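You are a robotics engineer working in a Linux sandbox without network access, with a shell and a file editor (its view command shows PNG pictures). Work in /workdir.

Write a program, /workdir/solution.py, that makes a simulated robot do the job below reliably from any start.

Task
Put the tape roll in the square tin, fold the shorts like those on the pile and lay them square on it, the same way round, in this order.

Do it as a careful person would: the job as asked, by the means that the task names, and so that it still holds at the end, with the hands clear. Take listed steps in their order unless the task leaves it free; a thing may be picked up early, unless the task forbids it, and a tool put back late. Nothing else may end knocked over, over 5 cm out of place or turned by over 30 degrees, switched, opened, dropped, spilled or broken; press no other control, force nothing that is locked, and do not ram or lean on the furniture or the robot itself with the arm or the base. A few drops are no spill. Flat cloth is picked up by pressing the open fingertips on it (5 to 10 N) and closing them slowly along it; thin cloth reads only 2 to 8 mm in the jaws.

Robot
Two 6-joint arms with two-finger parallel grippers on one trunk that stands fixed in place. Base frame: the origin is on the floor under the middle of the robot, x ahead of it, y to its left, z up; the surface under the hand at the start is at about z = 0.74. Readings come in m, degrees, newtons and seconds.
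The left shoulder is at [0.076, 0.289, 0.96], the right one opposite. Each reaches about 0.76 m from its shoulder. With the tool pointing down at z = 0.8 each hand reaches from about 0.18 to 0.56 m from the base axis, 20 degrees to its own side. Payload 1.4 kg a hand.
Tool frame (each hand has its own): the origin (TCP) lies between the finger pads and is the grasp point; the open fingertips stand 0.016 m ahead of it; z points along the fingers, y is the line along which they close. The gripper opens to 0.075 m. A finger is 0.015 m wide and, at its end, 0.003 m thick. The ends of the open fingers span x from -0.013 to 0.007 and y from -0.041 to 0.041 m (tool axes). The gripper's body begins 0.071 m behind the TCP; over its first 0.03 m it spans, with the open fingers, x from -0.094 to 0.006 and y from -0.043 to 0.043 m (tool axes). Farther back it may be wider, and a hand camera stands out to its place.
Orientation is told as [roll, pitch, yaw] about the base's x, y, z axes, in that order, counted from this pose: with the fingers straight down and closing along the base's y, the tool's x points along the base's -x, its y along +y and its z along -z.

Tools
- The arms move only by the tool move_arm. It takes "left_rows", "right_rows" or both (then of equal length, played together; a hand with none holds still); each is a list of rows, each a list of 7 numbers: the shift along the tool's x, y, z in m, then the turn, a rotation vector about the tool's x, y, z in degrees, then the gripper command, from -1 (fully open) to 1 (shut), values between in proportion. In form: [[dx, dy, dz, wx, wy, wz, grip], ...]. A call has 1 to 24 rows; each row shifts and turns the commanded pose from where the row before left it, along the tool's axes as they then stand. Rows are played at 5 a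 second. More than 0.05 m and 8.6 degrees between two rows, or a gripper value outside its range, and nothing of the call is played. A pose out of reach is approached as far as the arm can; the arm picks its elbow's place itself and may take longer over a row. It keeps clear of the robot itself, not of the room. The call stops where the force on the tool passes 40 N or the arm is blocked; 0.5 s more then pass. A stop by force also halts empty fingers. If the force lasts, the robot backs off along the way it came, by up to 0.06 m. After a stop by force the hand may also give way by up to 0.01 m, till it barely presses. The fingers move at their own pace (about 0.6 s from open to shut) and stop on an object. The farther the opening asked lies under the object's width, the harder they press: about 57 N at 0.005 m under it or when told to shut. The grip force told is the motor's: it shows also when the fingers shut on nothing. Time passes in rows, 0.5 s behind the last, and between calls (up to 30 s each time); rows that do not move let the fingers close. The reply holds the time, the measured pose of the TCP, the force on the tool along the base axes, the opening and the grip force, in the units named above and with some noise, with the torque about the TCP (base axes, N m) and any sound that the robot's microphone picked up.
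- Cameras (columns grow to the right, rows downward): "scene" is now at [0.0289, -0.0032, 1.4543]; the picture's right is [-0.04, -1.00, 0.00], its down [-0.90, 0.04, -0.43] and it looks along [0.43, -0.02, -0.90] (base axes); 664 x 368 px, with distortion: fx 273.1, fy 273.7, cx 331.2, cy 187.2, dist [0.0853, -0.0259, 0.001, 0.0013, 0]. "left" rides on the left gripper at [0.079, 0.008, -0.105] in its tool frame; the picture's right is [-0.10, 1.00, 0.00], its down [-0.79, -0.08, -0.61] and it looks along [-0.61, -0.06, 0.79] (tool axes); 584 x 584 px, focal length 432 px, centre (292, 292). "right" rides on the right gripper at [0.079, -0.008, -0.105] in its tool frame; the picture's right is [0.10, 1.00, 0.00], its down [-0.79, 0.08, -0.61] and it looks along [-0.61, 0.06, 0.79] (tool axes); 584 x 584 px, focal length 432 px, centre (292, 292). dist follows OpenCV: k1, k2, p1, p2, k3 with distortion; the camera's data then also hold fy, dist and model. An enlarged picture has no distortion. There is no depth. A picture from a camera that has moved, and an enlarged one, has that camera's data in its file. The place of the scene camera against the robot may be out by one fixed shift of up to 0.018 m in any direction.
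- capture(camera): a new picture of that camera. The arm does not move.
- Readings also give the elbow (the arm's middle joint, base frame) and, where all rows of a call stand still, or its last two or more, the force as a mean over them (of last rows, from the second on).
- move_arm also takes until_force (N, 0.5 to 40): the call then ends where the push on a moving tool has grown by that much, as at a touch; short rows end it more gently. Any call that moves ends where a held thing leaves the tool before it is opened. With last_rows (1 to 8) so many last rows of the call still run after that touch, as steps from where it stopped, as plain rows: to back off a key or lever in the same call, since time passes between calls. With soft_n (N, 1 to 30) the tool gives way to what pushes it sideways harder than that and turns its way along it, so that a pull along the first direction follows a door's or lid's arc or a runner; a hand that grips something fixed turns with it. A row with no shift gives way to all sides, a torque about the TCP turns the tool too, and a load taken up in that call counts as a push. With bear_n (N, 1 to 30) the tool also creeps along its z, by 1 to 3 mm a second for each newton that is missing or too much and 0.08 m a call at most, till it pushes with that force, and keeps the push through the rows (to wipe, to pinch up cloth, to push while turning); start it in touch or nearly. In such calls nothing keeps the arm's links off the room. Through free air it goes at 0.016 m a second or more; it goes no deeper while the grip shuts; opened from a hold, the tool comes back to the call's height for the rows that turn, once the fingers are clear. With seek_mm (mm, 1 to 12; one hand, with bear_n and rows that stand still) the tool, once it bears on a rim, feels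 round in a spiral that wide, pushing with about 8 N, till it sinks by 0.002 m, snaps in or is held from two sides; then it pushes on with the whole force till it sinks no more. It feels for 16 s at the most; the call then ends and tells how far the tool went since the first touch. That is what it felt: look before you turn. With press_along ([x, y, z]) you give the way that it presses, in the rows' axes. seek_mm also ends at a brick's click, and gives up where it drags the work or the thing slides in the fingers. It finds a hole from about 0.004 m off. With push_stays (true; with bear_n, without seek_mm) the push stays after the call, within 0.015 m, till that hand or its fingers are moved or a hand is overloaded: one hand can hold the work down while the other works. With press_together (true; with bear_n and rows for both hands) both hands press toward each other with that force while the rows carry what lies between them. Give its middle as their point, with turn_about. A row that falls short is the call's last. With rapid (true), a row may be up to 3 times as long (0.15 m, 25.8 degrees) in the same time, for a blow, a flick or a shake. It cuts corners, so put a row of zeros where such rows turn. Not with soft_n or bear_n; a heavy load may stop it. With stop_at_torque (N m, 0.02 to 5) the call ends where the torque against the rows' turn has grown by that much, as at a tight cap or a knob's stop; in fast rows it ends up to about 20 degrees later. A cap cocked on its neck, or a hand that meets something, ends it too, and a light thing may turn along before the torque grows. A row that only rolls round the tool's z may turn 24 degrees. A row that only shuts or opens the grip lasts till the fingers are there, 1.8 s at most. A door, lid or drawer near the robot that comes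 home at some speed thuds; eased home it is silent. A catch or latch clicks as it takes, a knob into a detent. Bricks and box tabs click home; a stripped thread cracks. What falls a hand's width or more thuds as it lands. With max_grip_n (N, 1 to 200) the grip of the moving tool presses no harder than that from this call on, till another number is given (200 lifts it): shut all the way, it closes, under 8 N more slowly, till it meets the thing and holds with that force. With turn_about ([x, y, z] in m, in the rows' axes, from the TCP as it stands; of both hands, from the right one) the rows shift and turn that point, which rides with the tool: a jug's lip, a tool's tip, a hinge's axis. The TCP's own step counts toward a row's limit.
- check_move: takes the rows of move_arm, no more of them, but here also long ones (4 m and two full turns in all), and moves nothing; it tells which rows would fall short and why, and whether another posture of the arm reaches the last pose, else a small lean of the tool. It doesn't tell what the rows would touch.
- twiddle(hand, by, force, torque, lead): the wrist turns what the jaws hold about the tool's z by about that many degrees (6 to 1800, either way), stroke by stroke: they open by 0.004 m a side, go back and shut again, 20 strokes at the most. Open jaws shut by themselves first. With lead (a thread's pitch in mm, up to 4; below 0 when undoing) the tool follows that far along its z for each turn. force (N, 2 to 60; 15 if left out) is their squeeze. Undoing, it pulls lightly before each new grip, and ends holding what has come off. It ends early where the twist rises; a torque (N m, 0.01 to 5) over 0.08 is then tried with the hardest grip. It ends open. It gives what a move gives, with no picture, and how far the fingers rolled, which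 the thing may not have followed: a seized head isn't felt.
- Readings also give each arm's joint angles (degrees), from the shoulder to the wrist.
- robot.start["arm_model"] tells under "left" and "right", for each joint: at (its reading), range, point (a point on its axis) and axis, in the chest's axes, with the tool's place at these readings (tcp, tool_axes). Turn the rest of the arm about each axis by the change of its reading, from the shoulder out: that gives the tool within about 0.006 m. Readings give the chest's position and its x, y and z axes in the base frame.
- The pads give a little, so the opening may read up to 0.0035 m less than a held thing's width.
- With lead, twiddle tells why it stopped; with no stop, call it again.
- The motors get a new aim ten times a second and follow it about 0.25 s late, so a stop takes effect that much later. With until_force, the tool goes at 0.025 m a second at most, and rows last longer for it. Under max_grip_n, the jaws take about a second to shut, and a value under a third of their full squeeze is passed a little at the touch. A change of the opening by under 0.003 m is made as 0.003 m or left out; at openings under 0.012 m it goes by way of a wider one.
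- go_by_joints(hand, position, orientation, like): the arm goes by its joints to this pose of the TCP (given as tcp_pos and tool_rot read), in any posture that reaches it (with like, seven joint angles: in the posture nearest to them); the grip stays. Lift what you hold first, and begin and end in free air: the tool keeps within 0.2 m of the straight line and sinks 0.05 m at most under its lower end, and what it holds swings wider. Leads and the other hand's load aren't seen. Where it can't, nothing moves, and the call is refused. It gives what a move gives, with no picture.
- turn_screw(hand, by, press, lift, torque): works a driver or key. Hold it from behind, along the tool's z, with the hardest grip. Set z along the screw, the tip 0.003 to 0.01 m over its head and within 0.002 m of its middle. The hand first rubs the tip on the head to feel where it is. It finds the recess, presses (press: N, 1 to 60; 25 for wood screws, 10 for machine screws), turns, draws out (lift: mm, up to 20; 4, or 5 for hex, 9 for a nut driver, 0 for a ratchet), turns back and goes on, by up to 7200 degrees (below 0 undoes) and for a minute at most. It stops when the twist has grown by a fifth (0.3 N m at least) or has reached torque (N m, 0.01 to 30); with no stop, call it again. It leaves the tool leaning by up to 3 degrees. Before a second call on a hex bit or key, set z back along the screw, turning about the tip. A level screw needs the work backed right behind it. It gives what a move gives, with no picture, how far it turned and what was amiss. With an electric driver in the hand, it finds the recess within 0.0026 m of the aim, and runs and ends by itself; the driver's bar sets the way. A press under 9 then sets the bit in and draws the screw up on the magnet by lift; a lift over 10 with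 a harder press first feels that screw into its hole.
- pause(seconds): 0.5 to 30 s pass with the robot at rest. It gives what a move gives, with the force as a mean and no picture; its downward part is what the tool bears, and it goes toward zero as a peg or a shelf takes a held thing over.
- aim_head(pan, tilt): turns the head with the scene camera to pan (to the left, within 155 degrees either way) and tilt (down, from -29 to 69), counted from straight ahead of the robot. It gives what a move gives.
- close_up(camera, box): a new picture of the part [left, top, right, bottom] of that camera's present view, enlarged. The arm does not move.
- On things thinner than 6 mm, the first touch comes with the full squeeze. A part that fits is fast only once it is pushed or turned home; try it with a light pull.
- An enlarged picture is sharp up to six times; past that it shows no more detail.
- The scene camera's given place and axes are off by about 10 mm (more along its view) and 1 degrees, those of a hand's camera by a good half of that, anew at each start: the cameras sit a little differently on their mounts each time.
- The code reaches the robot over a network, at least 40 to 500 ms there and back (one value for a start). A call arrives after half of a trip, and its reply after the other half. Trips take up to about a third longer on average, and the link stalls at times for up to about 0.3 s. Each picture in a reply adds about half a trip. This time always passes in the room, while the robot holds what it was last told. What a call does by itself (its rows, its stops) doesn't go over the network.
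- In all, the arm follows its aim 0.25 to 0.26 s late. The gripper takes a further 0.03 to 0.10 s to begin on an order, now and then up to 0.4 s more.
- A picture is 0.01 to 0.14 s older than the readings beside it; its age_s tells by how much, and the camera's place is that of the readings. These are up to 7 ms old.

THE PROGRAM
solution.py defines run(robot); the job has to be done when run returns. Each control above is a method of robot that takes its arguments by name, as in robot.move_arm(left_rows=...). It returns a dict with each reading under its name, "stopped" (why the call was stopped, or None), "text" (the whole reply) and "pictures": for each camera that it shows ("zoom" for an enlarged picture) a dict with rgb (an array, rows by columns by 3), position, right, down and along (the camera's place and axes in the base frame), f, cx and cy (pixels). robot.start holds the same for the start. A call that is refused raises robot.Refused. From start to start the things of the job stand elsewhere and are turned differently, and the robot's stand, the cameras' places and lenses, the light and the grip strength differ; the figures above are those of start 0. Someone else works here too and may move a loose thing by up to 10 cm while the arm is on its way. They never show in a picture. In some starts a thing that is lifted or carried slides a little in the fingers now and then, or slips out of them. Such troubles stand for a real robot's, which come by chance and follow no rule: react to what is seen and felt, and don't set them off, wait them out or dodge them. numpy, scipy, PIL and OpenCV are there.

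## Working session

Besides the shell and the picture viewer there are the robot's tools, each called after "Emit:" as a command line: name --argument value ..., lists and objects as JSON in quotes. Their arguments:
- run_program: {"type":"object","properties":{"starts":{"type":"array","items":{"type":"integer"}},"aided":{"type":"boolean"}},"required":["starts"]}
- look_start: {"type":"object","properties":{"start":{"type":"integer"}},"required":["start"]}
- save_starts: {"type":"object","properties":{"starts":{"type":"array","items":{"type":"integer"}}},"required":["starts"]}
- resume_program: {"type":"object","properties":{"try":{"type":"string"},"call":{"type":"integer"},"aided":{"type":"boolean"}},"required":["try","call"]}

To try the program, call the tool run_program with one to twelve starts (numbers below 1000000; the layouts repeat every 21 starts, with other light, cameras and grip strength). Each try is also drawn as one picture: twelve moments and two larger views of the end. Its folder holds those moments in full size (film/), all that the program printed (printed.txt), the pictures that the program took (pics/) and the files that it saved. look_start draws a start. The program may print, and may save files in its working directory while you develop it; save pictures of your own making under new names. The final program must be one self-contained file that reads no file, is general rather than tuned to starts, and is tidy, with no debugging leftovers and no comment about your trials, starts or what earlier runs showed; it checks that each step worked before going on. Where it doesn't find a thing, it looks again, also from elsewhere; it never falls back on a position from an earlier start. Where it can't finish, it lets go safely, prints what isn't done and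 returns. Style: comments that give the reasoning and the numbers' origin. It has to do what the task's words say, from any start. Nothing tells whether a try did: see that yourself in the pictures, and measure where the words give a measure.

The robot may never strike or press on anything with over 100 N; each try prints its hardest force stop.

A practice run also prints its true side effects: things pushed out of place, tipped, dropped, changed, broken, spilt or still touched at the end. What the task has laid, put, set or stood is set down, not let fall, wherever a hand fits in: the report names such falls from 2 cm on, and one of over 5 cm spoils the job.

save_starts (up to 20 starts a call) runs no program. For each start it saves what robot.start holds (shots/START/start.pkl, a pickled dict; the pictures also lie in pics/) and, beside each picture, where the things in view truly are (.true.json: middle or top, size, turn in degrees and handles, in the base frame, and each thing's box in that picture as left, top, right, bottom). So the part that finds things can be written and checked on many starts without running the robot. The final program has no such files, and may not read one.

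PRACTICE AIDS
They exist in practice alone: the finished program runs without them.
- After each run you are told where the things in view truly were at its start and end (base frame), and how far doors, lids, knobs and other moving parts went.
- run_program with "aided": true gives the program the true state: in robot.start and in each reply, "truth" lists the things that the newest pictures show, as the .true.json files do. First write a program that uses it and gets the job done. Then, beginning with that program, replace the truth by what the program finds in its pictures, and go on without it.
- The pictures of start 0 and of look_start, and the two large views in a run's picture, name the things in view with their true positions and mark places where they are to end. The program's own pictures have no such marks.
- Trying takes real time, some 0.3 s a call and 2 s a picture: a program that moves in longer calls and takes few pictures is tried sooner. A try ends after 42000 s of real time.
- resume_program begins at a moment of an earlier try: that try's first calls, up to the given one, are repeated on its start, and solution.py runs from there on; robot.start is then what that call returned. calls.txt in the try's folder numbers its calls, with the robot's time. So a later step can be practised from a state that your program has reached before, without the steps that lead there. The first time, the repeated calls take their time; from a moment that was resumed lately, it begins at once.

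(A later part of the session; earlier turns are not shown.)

```bash
cd /workdir && cat src/c_vision.py
```

```text
# -------------------------------------------------------------------- vision

LENGTH = 0.473  # of the shorts, from the waist edge to the hems
PLATE = 0.16  # the dark plate that carries the arms juts out this far, 0.11 above the table
CELL = 0.002  # of a top view: a little finer than the scene camera's pixels on the table


def project(pic, points):
    d = np.asarray(points, float) - pic["position"]
    depth = np.maximum(d @ pic["along"], 1e-3)
    x, y = d @ pic["right"] / depth, d @ pic["down"] / depth
    if "dist" in pic:
        k1, k2, p1, p2, k3 = pic["dist"]
        r2 = np.minimum(x * x + y * y, 2.5)  # outside the picture the polynomial would fold back
        s = 1 + k1 * r2 + k2 * r2 ** 2 + k3 * r2 ** 3
        x, y = x * s + 2 * p1 * x * y + p2 * (r2 + 2 * x * x), y * s + p1 * (r2 + 2 * y * y) + 2 * p2 * x * y
    return np.stack([pic["f"] * x + pic["cx"], pic.get("fy", pic["f"]) * y + pic["cy"]], -1)


def ground(pic, pixels, z):
    """Where the rays through pixels of an undistorted picture meet the height z."""
    x, y = ((pixels - [pic["cx"], pic["cy"]]) / pic["f"]).T
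    rays = pic["along"] + np.outer(x, pic["right"]) + np.outer(y, pic["down"])
    return pic["position"] + rays * ((z - pic["position"][2]) / np.minimum(rays[:, 2], -1e-3))[:, None]


def moved(pic, shift, turn=(0, 0, 0), about=(0, 0, 0)):
    """The picture with its camera shifted, and turned (in radians) about a point."""
    Q = Rotation.from_rotvec(turn).as_matrix()
    return {**pic, "position": about + Q @ (np.asarray(pic["position"]) - about) + shift,
            **{k: Q @ pic[k] for k in ("right", "down", "along")}}


def channels(rgb):
    return np.moveaxis(cv2.GaussianBlur(np.asarray(rgb, np.float32), (0, 0), 0.8), -1, 0)


def blue(rgb):
    """Cloth. The colour tests are ratios, for any light, with a floor against grain."""
    r, g, b = channels(rgb)
    return np.uint8(b - np.maximum(r, g) > 7 + 0.11 * b)


def red(rgb):
    r, g, b = channels(rgb)
    return np.uint8(r - np.maximum(g, b) > 8 + 0.3 * r)


def square(size):
    return np.ones((size, size), np.uint8)


class TopView:
    """A picture redrawn from above, as if all in it lay at the height z."""

    def __init__(self, pic, z, low=(0.05, -0.7), high=(1.05, 0.8)):
        self.low = np.array(low[:2])
        X, Y = np.meshgrid(np.arange(low[0], high[0], CELL), np.arange(low[1], high[1], CELL))
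        pixels = np.float32(project(pic, np.stack([X, Y, np.full_like(X, z)], -1)))
        self.seen = cv2.remap(pic.get("free", np.ones(pic["rgb"].shape[:2], np.uint8)), pixels, None, cv2.INTER_NEAREST)
        self.rgb = cv2.remap(np.float32(pic["rgb"]), pixels, None, cv2.INTER_LINEAR)

    def cell(self, points):
        return (np.asarray(points)[..., :2] - self.low) / CELL

    def place(self, cells):
        xy = self.low + np.asarray(cells, float) * CELL
        return np.concatenate([xy, np.zeros_like(xy[..., :1])], -1)


def find_tape(pic, **region):
    """The middle of the red ring, 0.05 across and 0.019 high, or None."""
    view = TopView(pic, TABLE + 0.01, **region)
    rings = cv2.findContours(red(view.rgb), cv2.RETR_EXTERNAL, cv2.CHAIN_APPROX_NONE)[0]
    found = []
    for ring in rings:
        m = cv2.moments(cv2.convexHull(ring))
        area = m["m00"] * CELL ** 2  # 0.002 from above, more with its side in view
        if 0.0012 < area < 0.0045 and cv2.minEnclosingCircle(ring)[1] * CELL < 0.045:
            found.append((abs(area - 0.0025), view.place([m["m10"] / m["m00"], m["m01"] / m["m00"]])))
    return min(found, key=lambda f: f[0])[1] if found else None


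def find_tin(pic, least, **region):
    """The middle and heading of the tin, or None.

    Its colour is much like the table's, so it is found by its rim: four edges
    in a square of 0.108, 0.03 up, round a plain floor. Four clear edges score 1.
    """
    view = TopView(pic, TABLE + 0.03, **region)
    usable = cv2.erode(view.seen & ~(blue(view.rgb) | red(view.rgb)), square(7))
    gy, gx = np.gradient(np.log(channels(view.rgb)[0] + 15) / 0.05)
    X, Y = np.meshgrid(*[np.arange(-40, 41) * CELL] * 2)

    def mean(contrast, where):
        return cv2.filter2D(np.float32(np.tanh(np.maximum(contrast, 0)) * usable), -1,
                            np.float32(where / where.sum()), borderType=cv2.BORDER_CONSTANT).clip(0)

    clutter = mean(np.hypot(gx, gy), np.hypot(X, Y) < 0.03)
    best = None
    for heading in range(-45, 45, 5):
        sides = [mean(abs(c * gx + s * gy) - abs(c * gy - s * gx),
                      (abs(c * X + s * Y - 0.054) < 0.0026) & (abs(c * Y - s * X) < 0.046))
                 for c, s, _ in (axes(heading + a)[0] for a in (0, 90, 180, 270))]
        _, score, _, cell = cv2.minMaxLoc(np.mean(np.sqrt(sides), axis=0) ** 2 - 0.5 * clutter)
        if score > least:
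            least, best = score, (view.place(cell), heading)
    return best


class Cloth:
    """A patch of cloth in a scene picture, taken as an upright slab between two heights."""

    def __init__(self, view, contour, levels):
        self.view, self.levels = view, levels
        self.outline = view.place(contour[:, 0])
        self.middle = self.outline.mean(axis=0)
        self.area = cv2.contourArea(contour) * CELL ** 2
        self.mask = mask = cv2.drawContours(np.zeros_like(view.seen), [contour], 0, 1, -1)
        outside, inside = (cv2.distanceTransform(m, cv2.DIST_L2, cv2.DIST_MASK_PRECISE) for m in (1 - mask, mask))
        self.field = cv2.GaussianBlur(outside - inside, (0, 0), 1.0) * CELL

    def distance(self, points):
        """How far the points lie outside the outline; below 0 inside."""
        return map_coordinates(self.field, self.view.cell(points).T[::-1], order=1, mode="nearest")


def cloths(pic, low, high):
    """The garments in a scene picture, from left to right, for edges this far above the table."""
    views = [TopView(pic, TABLE + z) for z in (low, high)]
    mask = cv2.morphologyEx(blue(views[0].rgb) & blue(views[1].rgb), cv2.MORPH_OPEN, square(3))
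    found = [Cloth(views[0], c, (TABLE + low, TABLE + high))
             for c in cv2.findContours(mask, cv2.RETR_EXTERNAL, cv2.CHAIN_APPROX_NONE)[0]
             if cv2.contourArea(c) * CELL ** 2 > 0.04]  # folded shorts cover 0.07 square metres
    return sorted(found, key=lambda c: -c.middle[1])


def edge(outline, out, start, end):
    """A point on the outline's side that faces `out`, between two fractions of its breadth, and its normal."""
    along = outline @ np.cross(Z, out)
    cuts = along.min() + np.ptp(along) * np.linspace(start, end, 16)
    strips = (outline[(along >= a) & (along <= b)] for a, b in zip(cuts, cuts[1:]))
    points = np.array([strip[np.argmax(strip @ out)] for strip in strips if len(strip)])
    dx, dy, x, y = cv2.fitLine(np.float32(points[:, :2] * 1000), cv2.DIST_HUBER, 0, 0.01, 0.001)[:, 0]
    normal = np.array([dy, -dx, 0], float)
    return np.array([x, y, 0]) / 1000, normal * np.sign(normal @ out)


class Frame:
    """Level axes that lie with a garment: u toward the waistband, v to the left."""

    def __init__(self, cloth, origin, heading):
        self.cloth, self.origin, self.heading = cloth, origin, heading
        self.u, self.v = axes(heading)

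    def point(self, u, v, z=TABLE):
        return at(self.origin + u * self.u + v * self.v, z)

    def coordinates(self, points):
        return (points - self.origin) @ self.u, (points - self.origin) @ self.v


def pile_frame(cloth):
    """From the pile's near left corner, where its two folds meet.

    The heading comes from the left and far sides: the near one also shows the lower pair.
    """
    outline = cloth.outline
    u, v = axes(min(range(-44, 45), key=lambda a: np.prod(np.ptp(outline @ np.transpose(axes(a)), axis=0))))
    near, (left, to_left), (_, ahead) = edge(outline, -u, 0.1, 0.8)[0], edge(outline, v, 0.15, 0.85), edge(outline, u, 0.5, 0.92)
    heading = (heading_of(to_left) - 90 + heading_of(ahead)) / 2
    u, v = axes(heading)
    return Frame(cloth, (near @ u) * u + (left @ v) * v, heading)


def shorts_frame(cloth):
    """From the middle of the flat shorts' waist edge, along the line that they are symmetric about."""
    outline = cloth.outline
    waist, ahead = edge(outline, axes(0)[0], 0.38, 0.62)
    upper = outline[(waist - outline) @ ahead < 0.4][::3]  # the robot's own plate may hide the hems
    tree = cKDTree(outline)

    def mismatch(x):
        v = axes(x[0])[1]
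        return tree.query(upper - 2 * np.outer(upper @ v - x[1], v))[0]

    across = upper @ axes(heading_of(ahead))[1]
    heading, middle = least_squares(mismatch, [heading_of(ahead), (across.max() + across.min()) / 2],
                                    x_scale=[1, 0.005], loss="soft_l1", f_scale=0.003).x
    u, v = axes(heading)
    top = outline[(abs(outline @ v - middle) < 0.15) & (outline @ u > np.max(outline @ u) - 0.04)]
    return Frame(cloth, np.median(top @ u) * u + middle * v, heading)


def with_hems(cloth, shorts):
    """The shorts' patch, with the legs continued to their full length where the robot's dark plate hides them."""
    view = cloth.view
    bright = channels(view.rgb).min(axis=0)
    hidden = np.uint8(bright < 0.5 * np.median(bright[cv2.dilate(cloth.mask, square(21)) > cloth.mask]))
    hidden = cv2.dilate(cv2.morphologyEx(hidden & ~blue(view.rgb), cv2.MORPH_OPEN, square(11)), square(9))
    rows, columns = np.indices(hidden.shape)
    u, v = shorts.coordinates(view.place(np.stack([columns, rows], -1)))
    mask = cloth.mask.copy()
    strips = np.round(v / CELL)
    legs = np.unique(strips[(mask > 0) & (cv2.dilate(hidden, square(7)) > 0)])
    mask[(hidden > 0) & np.isin(strips, legs) & (u > -LENGTH) & (u < -LENGTH / 2)] = 1
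    return Cloth(view, max(cv2.findContours(mask, cv2.RETR_EXTERNAL, cv2.CHAIN_APPROX_NONE)[0], key=len), cloth.levels)


def mount_error(pic, point, R):
    """How far a hand's camera sits from its given place (tool axes), or None.

    It is the shift that puts the open fingertips where they show against cloth.
    """
    tips = np.array([point - tip(R) + R @ [0.007, y, 0.016] for y in (-0.039, 0.039)])
    bright = channels(pic["rgb"]).max(axis=0)
    cloth = cv2.medianBlur(blue(pic["rgb"]), 5)
    if not cloth.any():
        return None
    dark = cv2.morphologyEx(np.uint8(bright < np.median(bright[cloth > 0])) & ~cloth, cv2.MORPH_OPEN, square(7))
    seen = []
    for corner in project(pic, tips).astype(int) - 80:  # a centimetre of error is about 30 pixels
        _, labels, stats, _ = cv2.connectedComponentsWithStats(dark[corner[1]:corner[1] + 200, corner[0]:corner[0] + 160])
        if len(stats) < 2:
            return None
        rows, columns = np.nonzero(labels == 1 + np.argmax(stats[1:, cv2.CC_STAT_AREA]))
        seen.append(corner + [columns[rows < rows.min() + 4].mean(), rows.min() - 1])
    fit = least_squares(lambda d: (project(moved(pic, R @ d), tips) - seen).ravel(), np.zeros(3), x_scale=0.01)
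    return fit.x if abs(fit.fun).max() < 8 else None


def free_view(pic, point, R, opening):
    """The part of a hand's picture that its fingers and its body leave free."""
    def pixels(corners):
        return project(pic, point - tip(R) + np.array(corners) @ R.T).astype(np.int32)

    free = np.zeros(pic["rgb"].shape[:2], np.uint8)
    free[4:pixels([[0.006, 0, -0.045]])[0, 1], 4:-4] = 1
    finger = np.array([[0.007, 0.037, 0.016], [0.007, 0.042, 0.016], [-0.013, 0.036, 0.016],
                       [-0.05, 0.034, -0.06], [0.007, 0.066, -0.045]]) - [0, (OPEN - opening) / 2, 0]
    for side in (-1, 1):
        hull = cv2.convexHull(pixels(finger * [1, side, 1]))
        cv2.polylines(cv2.fillPoly(free, [hull], 0), [hull], True, 0, 30)
    return free


def cloth_mask(pic):
    """The cloth in a hand's picture, and where it could show."""
    cloth = cv2.medianBlur(blue(pic["rgb"]), 7)
    bright = channels(pic["rgb"]).max(axis=0)
    bright /= np.median(bright[cloth > 0]) if cloth.any() else 255
    # The gaps between layers are too dark to show a colour.
    cloth |= cv2.morphologyEx(cloth, cv2.MORPH_CLOSE, square(31)) & (bright < 0.5)
    patches = cv2.connectedComponents(1 - cloth)[1]
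    cloth |= (np.bincount(patches.ravel(), (bright < 0.5).ravel() - 0.9) > 0)[patches]
    if pic["position"][0] > PLATE + 0.04:
        return cloth, pic["free"]
    plate = cv2.morphologyEx(np.uint8(bright < 0.8) & ~blue(pic["rgb"]), cv2.MORPH_OPEN, square(21))
    return cloth, pic["free"] & ~cv2.dilate(plate, square(21))


def locate(pic, point, R, garments):
    """The true pose, among the scene picture's garments, of a hand that reads (point, R), or None.

    The hand is shifted, and turned about its wrist, where most of its error
    arises, till the cloth's edges in its picture fall on their outlines.
    """
    cloth, free = cloth_mask(pic)
    wrist = point - (HAND + WRIST / 2) * R[:, 2]

    def sample(mask, spacing):
        """Pixels evenly spaced on the table. Slant (the cloth's height) and distance make them less sure."""
        pixels = np.argwhere(mask)[:, ::-1]
        places = ground(pic, pixels, TABLE)
        far = norm(places - point)
        slant = norm((places - pic["position"])[:, :2]) / (pic["position"][2] - TABLE)
        keep = np.unique(np.round(places / spacing) @ [1e5, 1, 0], return_index=True)[1]
        keep = keep[far[keep] < 0.45]
        return pixels[keep], 1 / (0.0015 + 0.003 * slant + 0.005 * far)[keep]

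    spread = np.array([0.02, 0.02, 0.006, 0.05, 0.05, 0.06])  # the likely errors, in m and radians

    def distance(error, pixels):
        camera = moved(pic, *np.split(error * spread, 2), wrist)
        return np.min([g.distance(ground(camera, pixels, z)) for g in garments for z in g.levels], axis=0)

    (area, area_weight), (rim, weight) = sample(free, 0.012), sample((cv2.dilate(cloth, square(3)) - cloth) & free, 0.005)
    if len(rim) < 25:
        return None
    sign = np.where(cloth[area[:, 1], area[:, 0]], 1, -1)
    steps = np.arange(-3, 3.1, 0.5)
    guess = min((np.array([x, y, 0, 0, 0, 0]) for x in steps for y in steps),
                key=lambda error: np.clip(distance(error, area) * sign, 0, 0.01) @ area_weight + error @ error)

    def misfit(error):
        """Neighbours on an edge err alike, so each counts half; the arctangent mutes strays."""
        return np.r_[np.arctan(distance(error, rim) * weight / 2), error]

    fit = min((least_squares(misfit, guess + [x, y, 0, 0, 0, 0], max_nfev=25) for x in (-1.5, 0, 1.5) for y in (-1, 0, 1)),
              key=lambda f: f.cost)
    shift, turn = np.split(fit.x * spread, 2)
    Q = Rotation.from_rotvec(turn).as_matrix()
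    fitting = np.mean(abs(distance(fit.x, rim) * weight) < 1.5)
    effect = np.c_[np.eye(3), np.cross(np.eye(3), point - wrist).T] * spread
    doubt = np.sqrt(np.diag(effect @ np.linalg.inv(fit.jac.T @ fit.jac) @ effect.T))  # large along a lone straight edge
    return (wrist + shift + Q @ (point - wrist), Q @ R) if fitting > 0.7 and doubt.max() < 0.009 else None
```

```bash
cd /workdir && cat src/d_job.py
```

```text
# ------------------------------------------------------------------- the job

VIEWS = [(0, 60), (0, 52), (-15, 62), (15, 62), (-30, 55)]  # the head's pan and tilt; the first shows the whole table
FLAT, HALVED, PILED = (0.003, 0.007), (0.004, 0.010), (0.007, 0.026)  # heights between which cloth edges lie
PILE_TOP = TABLE + 0.032
CAMERA = np.array([0.082, 0, -0.121])  # a hand's camera from its fingertips, in the tool's axes

THROW = [(-0.22, 0.32), (-0.09, 0.28), (0, 0.32), (0, 0.175), (0, 0.05)]

K = dict(rows=8, tilt=3, inset=0.012, short=0.003, F=22, FL=16, flap=0.28, stop=0.002, inr=0.04, inl=0.045, side=0, wiggle=0)


def clearance(point, tin):
    """How far a point lies outside the tin's rim; below 0 inside."""
    middle, heading = tin
    return np.max(abs(np.array(axes(heading)) @ (point - middle))) - 0.055


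class Job:
    def __init__(self, robot):
        self.robot, self.arms = robot, Arms(robot)
        self.view = None
        self.mount = {h: np.zeros(3) for h in SIDE}
        self.misread = {}  # each hand's reading less its true place, at its last sighting

    # ---- looking

    def search(self, what, finder):
        """Clears the view and turns the head till finder makes something of its picture."""
        self.arms.park()
        for view in sorted(VIEWS, key=lambda v: v != self.view):
            if view != self.view:
                self.robot.aim_head(pan=view[0], tilt=view[1])
                self.view = view
            found = finder(self.robot.capture(camera="scene")["pictures"]["scene"])
            if found is not None:
                return found
        raise Failed(f"can't see {what}")

    def garments(self, levels):
        """The shorts, with their edges at these heights, and the pile."""
        def finder(pic):
            low, high = cloths(pic, *levels), cloths(pic, *PILED)
            if len(low) < 2 or len(high) < 2:
                return None
            return max(low, key=lambda c: c.area), min(high, key=lambda c: c.area)

        return self.search("the shorts and the pile lying apart", finder)

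    def hand_picture(self, hand):
        pic = self.robot.capture(camera=hand)["pictures"][hand]
        point, R = self.arms.pose(hand)
        pic = moved(pic, R @ self.mount[hand])
        return {**pic, "free": free_view(pic, point, R, self.arms.width(hand))}

    def approach(self, goals, way):
        """Comes to the waypoints along the same last stretch each time, so that friction and play repeat."""
        starts = {h: (p - way, R, opening) for h, (p, R, opening) in goals.items()}
        if not self.arms.travel(starts) and not all(self.arms.travel({h: starts[h]}) for h in starts):
            raise Failed("an arm is blocked")
        self.arms.go(goals, step=0.02)

    def sight(self, poses, offsets, way, garments):
        """The commands that bring the hands truly to these poses, found by looking from this far off them."""
        views = {h: p + offsets[h] for h, (p, _) in poses.items()}
        shifts, turns = {h: np.zeros(3) for h in poses}, {h: np.eye(3) for h in poses}
        for attempt in range(6):
            for h in views:
                views[h][0] += max(0, PLATE + 0.015 - (views[h] + poses[h][1] @ CAMERA)[0])
            self.approach({h: (p + shifts[h], turns[h] @ poses[h][1], OPEN) for h, p in views.items()}, way)
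            for h in list(views):
                pic = self.hand_picture(h)
                true = locate(pic, *self.arms.pose(h), garments)
                if true is None:
                    views[h] = views[h] - 0.03 * pic["along"]  # stand back for a wider view
                    continue
                point, R, _ = self.arms.aim[h]
                shifts[h], turns[h] = point - true[0], R @ true[1].T
                self.misread[h] = self.arms.pose(h)[0] - true[0]
                if norm(views[h] - true[0]) < 0.014 + 0.003 * attempt:  # what is left after so small a step is a few mm
                    del views[h]
            if not views:
                return {h: (p + shifts[h], turns[h] @ R) for h, (p, R) in poses.items()}
        raise Failed("the hand cameras don't show the cloth where the scene camera saw it")

    def check_cameras(self):
        """Measures how the hand cameras sit, with the fingers held over the plain cloth."""
        shorts = shorts_frame(self.garments(FLAT)[0])
        hands = list(SIDE)
        for u in (-0.33, -0.38, -0.3):
            points = {h: shorts.point(u, 0.2 * SIDE[h], TABLE + 0.04) for h in hands}
            self.approach({h: (p, leaned(h, [p], tool(bearing(h, p))), OPEN) for h, p in points.items()}, -0.04 * Z)
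            for hand in points:
                error = mount_error(self.hand_picture(hand), *self.arms.pose(hand))
                if error is not None:
                    self.mount[hand] = error
                    hands.remove(hand)
            if not hands:
                return

    # ---- the tape

    def stow_tape(self):
        def finder(pic):
            tape, tin = find_tape(pic), find_tin(pic, 0.42, high=(0.9, 0.4))
            return None if tape is None or tin is None else (tape, tin, cloths(pic, *FLAT))

        for _ in range(8):
            tape, tin, garments = self.search("the tape roll and the tin", finder)
            if clearance(tape, tin) < -0.02:  # its radius, less the camera's error
                return
            if self.pick_tape(tape, tin, garments):
                self.place_tape(tin)
            self.arms.grip(["right"], max(0.06, self.arms.aim["right"][2]), max_grip_n=200)
            self.arms.shift(["right"], 0.09 * Z, step=0.03)
        raise Failed("the tape roll won't go into the tin")

    def centre_over(self, finder):
        """Steers the right hand over what finder sees in its camera. False if that is gone or far off."""
        for _ in range(4):
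            point = self.arms.pose("right")[0]
            place = finder(self.hand_picture("right"), low=point - 0.18, high=point + 0.18)
            if place is None:
                return False
            error = at(place - point, 0)
            if not self.arms.shift(["right"], error, step=0.02):
                return False
            if norm(error) < 0.006:  # half the room between the roll and an open finger
                return True
        return False

    def lower_to(self, z):
        """Lowers the right hand slowly and tells whether it got down, or stands on something 15 mm high."""
        self.arms.shift(["right"], (z - self.arms.pose("right")[0][2]) * Z, step=0.008)
        return self.arms.pose("right")[0][2] < z + 0.01

    def pick_tape(self, tape, tin, garments):
        # One lean that reaches both roll and tin keeps the roll level all the way.
        low = at(tape, TABLE)
        as_far = at(base("right") + norm((tin[0] - base("right"))[:2]) * axes(bearing("right", tape))[0], TABLE)

        def room(R):
            fingers = tape + np.outer([-0.04, 0.04], R[:, 1])
            gaps = [clearance(f, tin) - 0.015 for f in fingers] + [g.distance(fingers).min() for g in garments]
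            return min(0.03, *gaps) - OPEN * abs(R[2, 1])

        R = max((leaned("right", [low, as_far], tool(bearing("right", tape) + roll))
                 for roll in sorted(range(-75, 91, 15), key=abs)), key=room)
        self.approach({"right": (at(tape, TABLE + 0.055), R, OPEN)}, -0.04 * Z)
        if not (self.centre_over(find_tape) and self.lower_to(TABLE + 0.002)):
            return False
        self.arms.grip(["right"], 0, max_grip_n=30)  # firm, yet gentle on the card core
        return self.holds_tape()

    def holds_tape(self):
        return self.arms.width("right") > 0.015

    def place_tape(self, tin):
        """Sets the held roll down in the tin or, if the tin isn't there, back where it was."""
        def tin_middle(pic, **region):
            found = find_tin(pic, 0.18, **region)  # the roll and the fingers hide half of the rim
            return found and found[0]

        start, R, _ = self.arms.aim["right"]
        over = at(tin[0], TABLE + 0.05)
        # The fingers have the most room to open along a diagonal of the tin.
        swing = bearing("right", over) - bearing("right", start)
        diagonal = swing + (tin[1] - heading_of(R[:, 1]) - swing) % 90 - 45
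        Q = rot(Z, diagonal if reaches("right", at(over, TABLE), rot(Z, diagonal) @ R) else swing) @ R
        self.arms.go({"right": (at(start, over[2]), R, 0)}, step=0.015)
        if not self.holds_tape():
            return
        over[2] += over[2] - self.arms.pose("right")[0][2]  # the arm sags
        self.arms.go({"right": (at(start, over[2]), R, 0)})
        if not self.holds_tape() or not self.arms.go({"right": (over, Q, 0)}, step=0.025):
            return
        if self.centre_over(tin_middle) and self.holds_tape() and self.lower_to(TABLE + 0.005):
            return
        if self.holds_tape():
            self.arms.go({"right": (at(self.arms.aim["right"][0], over[2]), Q, 0)})
            self.arms.go({"right": (at(start, over[2]), R, 0)}, step=0.025)
            self.lower_to(TABLE + 0.002)

    # ---- the shorts

    def pinch(self, poses, way, opening, forces):
        """Presses the open fingertips on the cloth and shuts them slowly."""
        self.approach({h: (p + 0.04 * Z, R, opening) for h, (p, R) in poses.items()}, way)
        self.arms.play({h: [(p + z * Z, R, opening) for z in (0.03, 0.02, 0.013, 0.006)] +
                        [(*pressing(h, p, R, t * forces[h]), opening) for t in (0, 0.2, 0.45, 0.75, 1)]
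                        for h, (p, R) in poses.items()})
        self.arms.grip(poses, *np.linspace(opening, 0.013, K["rows"])[1:], 0.006, 0, cloth=True)

    def unpinch(self, hands, opening):
        """Lets go of a ridge on the table without dragging it."""
        steps = (0.004, 0), (0.012, 0), (0.012, 0.02), (0.012, opening), (0.025, opening), (0.07, opening)
        self.arms.play({h: [(self.arms.pose(h)[0] + z * Z, self.arms.pose(h)[1], w) for z, w in steps] for h in hands}, cloth=True)

    def fold_in_half(self):
        flat, pile = self.garments(FLAT)
        shorts = shorts_frame(flat)
        garments = with_hems(flat, shorts), pile
        along, across = shorts.coordinates(garments[0].outline)
        u = along.min() + 0.07
        half = np.ptp(across[abs(along - u) < 0.004]) / 2 - K["inset"]
        start, end = shorts.point(u, half), shorts.point(u - 0.012, K["short"] - half)
        grips = (rot(shorts.u, -K["tilt"]) @ tool(shorts.heading, lean) for lean in range(0, 45, 3))
        R = next((R for R in grips if reaches("left", start - 0.02 * Z, R)), None)
        if R is None:
            raise Failed("the left hem is out of reach")
        Q = leaned("left", [end - 0.06 * shorts.v], R)
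        way, offset = -0.04 * (shorts.v + Z), {"left": 0.04 * Z - 0.028 * shorts.u}
        end, Q = self.sight({"left": (end, Q)}, offset, way, garments)["left"]
        start, R = self.sight({"left": (start, R)}, offset, way, garments)["left"]
        for attempt in range(3):
            self.pinch({"left": (start - 0.005 * attempt * shorts.v, R)}, way, 0.05, {"left": 10 + 2 * attempt})
            if self.arms.width("left") > 0.0017:
                break
            self.unpinch(["left"], 0.05)
        deeper = (start - self.arms.pose("left")[0]) @ shorts.v * shorts.v
        start, end = start - deeper, end + deeper
        stroke = [(start + t * (end - start) + 0.03 * np.sin(np.pi * t) * shorts.u + (0.03 + 0.035 * min(1, 5 * t, 5 - 5 * t)) * Z,
                   slerp(R, Q, t * t), 0) for t in np.linspace(0, 1, 19)]
        self.arms.play({"left": stroke + [(end + 0.01 * Z, Q, 0)]}, cloth=True)
        sweep = [(0, 0.01), (0.015, 0.01), (0.03, 0.01), (0.045, 0.01), (0.055, 0.013), (0.055, 0.05), (0.05, 0.09)]
        self.arms.play({"left": [(end - s * shorts.v + z * Z, Q, 0.03) for s, z in sweep]}, cloth=True)
        return shorts

    def take_up(self, shorts):
        halved, pile = self.garments(HALVED)
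        garments = with_hems(halved, shorts), pile
        pile = pile_frame(pile)
        along, across = shorts.coordinates(garments[0].outline)
        u = -K["flap"]
        fold, seam = across[abs(along - u - 0.05) < 0.02].max(), across[abs(along - u - 0.02) < 0.004].min()
        points = {"left": shorts.point(u, fold - K["inl"]), "right": shorts.point(u, seam + K["inr"])}
        stances = sorted(((yaw, lean) for yaw in range(0, 46, 5) for lean in range(26, 39, 2)), key=lambda s: 1.5 * s[0] + s[1])
        holds = {}
        for h, p in points.items():
            grips = (tool(shorts.heading - SIDE[h] * (90 - yaw), lean) for yaw, lean in stances)
            holds[h] = (p, next(R for R in grips if reaches(h, p, R, 0.5)))
        ends = {h: (pile.point(K["stop"], 0.004 + shorts.coordinates(p)[1] - fold, PILE_TOP),
                    rot(Z, pile.heading - shorts.heading) @ R) for h, (p, R) in holds.items()}
        offsets = {h: 0.02 * pile.u + 0.045 * SIDE[h] * pile.v + 0.05 * Z for h in SIDE}
        self.sight({h: (p, pitched(h, p + 0.02 * pile.u, R, pile.v, 55)) for h, (p, R) in ends.items()},
                   offsets, -0.04 * (pile.u + Z), garments)
        ends = {h: (p + self.misread[h], R) for h, (p, R) in ends.items()}
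        self.arms.shift(SIDE, 0.06 * Z)
        way = 0.03 * shorts.v - 0.04 * Z
        holds = self.sight(holds, {h: 0.04 * SIDE[h] * shorts.v - 0.1 * shorts.u + 0.06 * Z for h in SIDE}, way, garments)
        thin = SIDE
        for attempt in range(3):
            if attempt:
                self.unpinch(thin, OPEN)
            self.pinch({h: holds[h] for h in thin}, way, OPEN, {"left": K["FL"] + 4 * attempt, "right": K["F"] + 3 * attempt})
            thin = [h for h in SIDE if self.arms.width(h) < 0.0053]
            if not thin:
                break
        self.arms.go({h: (p + 0.08 * Z, R, 0) for h, (p, R) in holds.items()}, step=0.03, cloth=True)
        return pile, ends

    def spread(self, pile, ends):
        offsets = {h: K["side"] * pile.v for h in SIDE}

        def pose(hand, ahead, height):
            point = ends[hand][0] + offsets[hand] + ahead * pile.u + height * Z
            return point, pitched(hand, point, ends[hand][1], pile.v, np.interp(height, [0.02, 0.12], [55, 70])), 0

        far = next(s for s in np.arange(0.21, -0.1, -0.005)
                   if all(pose(h, s + ahead, height)[1] is not None for h in SIDE for ahead, height in THROW[::-1]))
        swing = {h: [pose(h, far + ahead, height) for ahead, height in THROW] for h in SIDE}
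        for h in SIDE:
            R = swing[h][-2][1]
            swing[h] = [(p, R if reaches(h, p, R) else Q, 0) for p, Q, _ in swing[h][:-1]] + swing[h][-1:]
        paths = {}
        for h in SIDE:
            (p, R, _), (q, Q, _) = self.arms.aim[h], swing[h][0]
            paths[h] = [(at(p + (q - p) * t ** 2.5, p[2] + (q[2] - p[2]) * min(1, 1.6 * t)), slerp(R, Q, min(1, 1.4 * t)), 0)
                        for t in np.sin(np.linspace(0, np.pi / 2, 19)[1:])]
        self.arms.play(paths, cloth=True)
        self.robot.pause(seconds=0.5)
        self.note("hang")
        self.arms.play({h: swing[h][1:] for h in SIDE}, cloth=True, rapid=True)
        self.note(f"landed {far:.3f}")
        offsets = {h: 0.006 * SIDE[h] * pile.v + (self.arms.aim[h][0] - self.arms.pose(h)[0]) * Z for h in SIDE}
        if K["side"] or K["wiggle"]:
            self.arms.go({h: (self.arms.aim[h][0] * [1, 1, 0] + pose(h, far, 0.028)[0] * Z - 0.015 * pile.u, pose(h, far - 0.015, 0.028)[1], 0) for h in SIDE}, step=0.015, cloth=True)
            self.arms.shift(SIDE, (K["wiggle"] - K["side"]) * pile.v - 0.015 * pile.u, step=0.015, cloth=True)
            self.note("slid")
        self.arms.go({h: pose(h, 0.04, 0.024) for h in SIDE}, step=0.015, cloth=True)
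        self.note("mid")
        lag = {h: ends[h][0] + 0.04 * pile.u + 0.024 * Z - self.arms.pose(h)[0] for h in SIDE}
        log("   lag", *[mm([x @ pile.u, x @ pile.v, x[2]]) for x in lag.values()])
        apart = (lag["left"] - lag["right"]) @ pile.v / 2
        offsets = {h: offsets[h] + lag[h] - SIDE[h] * apart * pile.v for h in SIDE}
        self.arms.go({h: pose(h, 0, 0.018) for h in SIDE}, step=0.01, cloth=True)
        lag = {h: ends[h][0] + 0.018 * Z - self.arms.pose(h)[0] for h in SIDE}
        log("   lag", *[mm([x @ pile.u, x @ pile.v, x[2]]) for x in lag.values()])

    def note(self, tag):
        pass

    def let_go(self):
        self.arms.grip(SIDE, 0.025)
        self.arms.play({h: [(p + s * (Z - R[:, 2]), R, opening) for s in (0.01, 0.024, 0.04, 0.07)]
                        for h, (p, R, opening) in self.arms.aim.items()}, cloth=True)
```

```bash
cd /workdir && cat dev/e5.py dev/hook.py dev/build.py dev/logs.sh dev/dry2.py
```

```text
def run(robot):
    setup(robot); k = G.k; G.job = job = Job(Spy(robot))
    K.update(side=(0, -0.04, 0)[k % 3], wiggle=(0, 0, 0.04)[k % 3], inr=(0.04, 0.028)[k % 2])
    log("variant", K["side"], K["wiggle"], K["inr"])
    job.check_cameras()
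    job.stow_tape()
    for _ in range(2):
        shorts = job.fold_in_half(); job.arms.park(); report("folded", G.shorts)
        if job.garments(HALVED)[0].area < 0.2: break
    pile, ends = job.take_up(shorts)
    log("  lifted", mm([job.arms.width(h) * 10 for h in SIDE]))
    Job.note = lambda s, tag: log("  hang", mm([job.arms.width(h) * 10 for h in SIDE])) if tag == "hang" else report(tag, G.pile)
    job.spread(pile, ends)
    job.let_go(); job.arms.park(); report("end", G.pile)


# ==== development only
import pickle, builtins, time, traceback
LOG = open('log.txt', 'w')
def log(*a): builtins.print(*a, file=LOG, flush=True)
HEMS = [[0.2965, 0.1975], [0.2695, 0.2555], [0.275, 0.2665], [0.214, 0.186], [0.2865, 0.2805], [0.2135, 0.282], [0.2965, 0.16], [0.277, 0.29], [0.246, 0.276], [0.187, 0.174], [0.271, 0.274], [0.255, 0.306], [0.306, 0.226], [0.194, 0.1845], [0.282, 0.234], [0.2935, 0.173], [0.212, 0.1665], [0.243, 0.248], [0.2285, 0.203], [0.2945, 0.293]]
PILES = @PILES@
def things(r):
    t = r.get("truth", []); return t["things"] if isinstance(t, dict) else t
def mm(v): return "(" + ",".join(f"{1000*x:.0f}" for x in v) + ")"
class G: pass
def setup(robot):
    G.robot = robot; t = [t for t in things(robot.start) if t["name"] == "blue work shorts"][0]; C = np.array(t["own_corners"])
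    hem = at((C[0] + C[1]) / 2, 0); G.k = int(np.argmin([norm(hem[:2] - q) for q in HEMS]))
    G.shorts = Frame(None, hem, heading_of((C[2] + C[3]) / 2 - hem)); x, y, a = PILES[G.k]; G.pile = Frame(None, np.array([x, y, 0]), a)
    log("pile", G.k, x, y, a)
def report(tag, frame, zoom=True):
    c = project(G.robot.capture(camera="scene")["pictures"]["scene"], frame.point(0.2, -0.15)) if not hasattr(frame, "c") else frame.c; frame.c = c
    r = G.robot.close_up(camera="scene", box=[int(c[0] - 130), max(0, int(c[1] - 90)), int(c[0] + 130), int(c[1] + 100)])
    for t in things(r):
        if t["name"] == "blue work shorts":
            C = np.array(t["own_corners"] + [t["neck"]]); a, b = frame.coordinates(C)
            log(tag, " ".join(f"{n}({x*100:.1f},{y*100:.1f},{(c[2]-TABLE)*100:.1f})" for n, x, y, c in zip(("HL", "HR", "WR", "WL", "N"), a, b, C)), "top", t["top_z"], t["lies_open"], "w", mm([G.job.arms.width(h) * 10 for h in SIDE]))
def wrap(cls, name, after):
    f = getattr(cls, name)
    def g(self, *a, **k):
        r = f(self, *a, **k); after(self, r, *a, **k); return r
    setattr(cls, name, g)
def _play(self, r, paths, **k):
    if not r: log("  PLAY failed", round(self.reply["time"], 1), self.reply["stopped"], [(k, v) for k, v in self.reply.items() if "reach" in k])
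wrap(Arms, "play", _play)
wrap(Job, "sight", lambda s, r, P, *a: log("  sight", *[h[0] + mm(p - P[h][0]) + mm(P[h][1] @ turn_between(P[h][1], R) / 1000) for h, (p, R) in r.items()]))
wrap(Job, "check_cameras", lambda s, r: log("  mount", {h[0]: mm(v) for h, v in s.mount.items()}))
wrap(Job, "pick_tape", lambda s, r, *a: log("  pick", r, mm(s.arms.pose("right")[0]), s.arms.width("right")))
wrap(Job, "place_tape", lambda s, r, *a: log("  place", mm(s.arms.pose("right")[0]), s.arms.width("right"), s.arms.reply["time"]))
wrap(Job, "pinch", lambda s, r, poses, *a: log("  pinch", *[f"{h[0]} w={s.arms.width(h)*1000:.1f} d={mm(s.arms.pose(h)[0]-at(p,TABLE))} r={np.round(R@turn_between(R,s.arms.pose(h)[1])).astype(int)} F={np.round(s.arms.reply[h+'_force']).astype(int)}" for h, (p, R) in poses.items()]))
_locate = locate
def locate(pic, point, R, garments):
    r = _locate(pic, point, R, garments); log("    locate", None if r is None else mm(r[0] - point)); return r
class Spy:
    def __init__(s, r): s.r = r
    def __getattr__(s, n): return getattr(s.r, n)
    def move_arm(s, **k):
        t = s.r.pause(seconds=0.5)["time"] if k.get("rapid") and getattr(G, "timing", 0) else None
        r = s.r.move_arm(**k)
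        if t: log("    rapid", len(k["left_rows"]), round(r["time"] - t, 2))
        if r["stopped"]: log("    stop", round(r["time"], 1), r["stopped"][:70])
        return r
"""build.py [experiment] : joins the parts into solution.py"""
import sys,glob,pickle
s=''.join(open(f).read() for f in sorted(glob.glob('/workdir/src/[a-z]_*.py')))
if len(sys.argv)>1:
    L=pickle.load(open('/workdir/dev/layouts.pkl','rb'))
    s+=open('/workdir/dev/hook.py').read().replace('@PILES@',str([[round(float(x),4) for x in (*L[k]['o'][:2],L[k]['ppsi'])] for k in range(20)]))+open(f'/workdir/dev/{sys.argv[1]}.py').read()
open('/workdir/solution.py','w').write(s)
r=$1; shift; for d in $(ls -d runs/${r}_start* | sort -t t -k3 -n); do echo -n "== ${d##*start} "; grep -vE "${1:-locate \(|mount}" $d/log.txt | sed -E 's/stopped in //; s/ hand\): the held thing.*/)/; s/^pile ([0-9]+).*/L\1/; s/ r=\[[^]]*\] F=\[[^]]*\]//g; s/'"'"'//g' | tr -s ' ' | cut -c1-190 | tr '\n' '|' | sed -E 's/\|( ?(landed|laid|end|folded|mid|slid))/\n\1/g'; echo; done
"""dry run of solution.py with a perfect robot and faked hand vision"""
import sys, json, pickle, glob, numpy as np, cv2
ns={}; exec(compile(open('solution.py').read(),'solution.py','exec'),ns)
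from scipy.spatial.transform import Rotation as Rot
def balls(h,p,R):
    g=ns; q,_=g['joints'](h,p+g['tip'](R),R); out,ac=g['axes'](q[0]); up,fo,li=(g['rot'](ac,-r)@out for r in (90-q[1],103.76-q[1]-q[2],90-q[1]-q[2]-q[3]))
    S=g['base'](h)+0.02*out; E=S+0.264*up; W=E+0.2522*fo; V=W+0.074*li; t=np.linspace(0,1,8)[:,None]; T=lambda x,z:p+R@[x,0,z]
    return [(n,a+t*(b-a),r) for n,a,b,r in (('up',S,E,.045),('fore',E,W,.035),('wr',W,V,.04),('j6',V,T(-.044,-.11),.035),('body',T(-.075,-.085),T(-.01,-.085),.025),('cam',T(0,-.1),T(.079,-.105),.015))]
def gap(A,B): return min((round(float(np.linalg.norm(a[:,None]-b,axis=2).min()-r-s),3),n,m) for n,a,r in balls('left',*A) for m,b,s in balls('right',*B))
class Fake:
    class Refused(Exception): pass
    def __init__(s,k):
        s.start=pickle.load(open(f'shots/{k}/start.pkl','rb')); s.start['truth']=json.load(open(f'shots/{k}/pics/000_scene.true.json'))['things']
        s.start['pictures']['scene']=pickle.load(open(f'runs/013_start{k}/data.pkl','rb'))['park','scene']['pic'] if k>7 else pickle.load(open(f'runs/003_start{k+21}/views.pkl','rb'))['scene']['pictures']['scene']
        s.r=dict(s.start); s.t=0; s.n=0; s.bad=[]; s.gaps={}
        s.P={h:(np.array(s.r[h+'_tcp_pos']),Rot.from_euler('xyz',s.r[h+'_tool_rot'],degrees=True).as_matrix()@ns['DOWN']) for h in ('left','right')}
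    def move_arm(s,left_rows=None,right_rows=None,rapid=False,**kw):
        k=3 if rapid else 1; s.r=dict(s.r); s.n+=1; tr={h:[s.P[h]]*24 for h in s.P}
        for h,rows in (('left',left_rows),('right',right_rows)):
            if not rows: continue
            assert len(rows)<=24; p,R=s.P[h]
            for i,r in enumerate(rows):
                assert np.linalg.norm(r[:3])<=0.05*k and np.linalg.norm(r[3:6])<=8.6*k and -1<=r[6]<=1,r
                p=p+R@r[:3]; R=R@Rot.from_rotvec(r[3:6],degrees=True).as_matrix()
                tr[h][i]=(p,R); q,L=ns['joints'](h,p+ns['tip'](R),R)
                if L>0.514 or (abs(q[3:])>[88,88,118]).any():
                    import traceback; s.bad.append((h[0],[f.name for f in traceback.extract_stack() if f.name not in ('g','play','move_arm','run','<module>')][-3:],round(L,3),q[3:].round()))
            s.P[h]=(p,R); s.r[h+'_tcp_pos']=list(p); s.r[h+'_tool_rot']=list(Rot.from_matrix(R@ns['DOWN']).as_euler('xyz',degrees=True)); n=len(rows)
            if kw.get('max_grip_n'): s.tape=kw['max_grip_n']<100
            s.r[h+'_width']=max(0.049 if s.__dict__.get('tape') else 0.008,(1-rows[-1][6])*0.0375)
        import traceback; w='/'.join([f.name for f in traceback.extract_stack() if f.name not in ('g','play','move_arm','run','<module>')][:2])
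        s.gaps[w]=min([s.gaps.get(w,(1,))]+[gap(tr['left'][i],tr['right'][i])+(i,n) for i in range(n)])
        s.t+=0.2*n+0.8; s.r['time']=s.t
        return s.r
    def __getattr__(s,n): return lambda **kw: s.r
J=ns['Job']; ns['locate']=lambda pic,p,R,g:(p+SH,R); ns['mount_error']=lambda *a:np.zeros(3); J.centre_over=lambda s,f:True
ft=ns['find_tape']; pt=J.place_tape; pi=J.pinch
def place(s,tin): pt(s,tin); ns['find_tape']=lambda pic,**k: tin[0]
def pinch(s,poses,*a,**k):
    r=pi(s,poses,*a,**k); pic=F.r['pictures']['scene']
    if not F.__dict__.get('half'):
        F.half=True; f=ns['shorts_frame'](max(ns['cloths'](pic,0.003,0.007),key=lambda c:c.area)); pic['rgb']=pic['rgb'].copy()
        cv2.fillPoly(pic['rgb'],[ns['project'](pic,[f.point(a,b) for a,b in ((0.05,0.005),(0.05,0.4),(-0.55,0.4),(-0.55,0.005))]).astype(np.int32)],(150,145,125))
    return r
J.place_tape=place; J.pinch=pinch
for k in sys.argv[2:] or range(20):
    SH=np.array(eval(sys.argv[1])); ns['find_tape']=ft; F=Fake(int(k)); ns['run'](F); print(k,'t',round(F.t),'calls',F.n,len(F.bad),{str(b[:2]):b[2:] for b in F.bad} or '',{k:v for k,v in F.gaps.items() if v[0]<0.045} or '')
```

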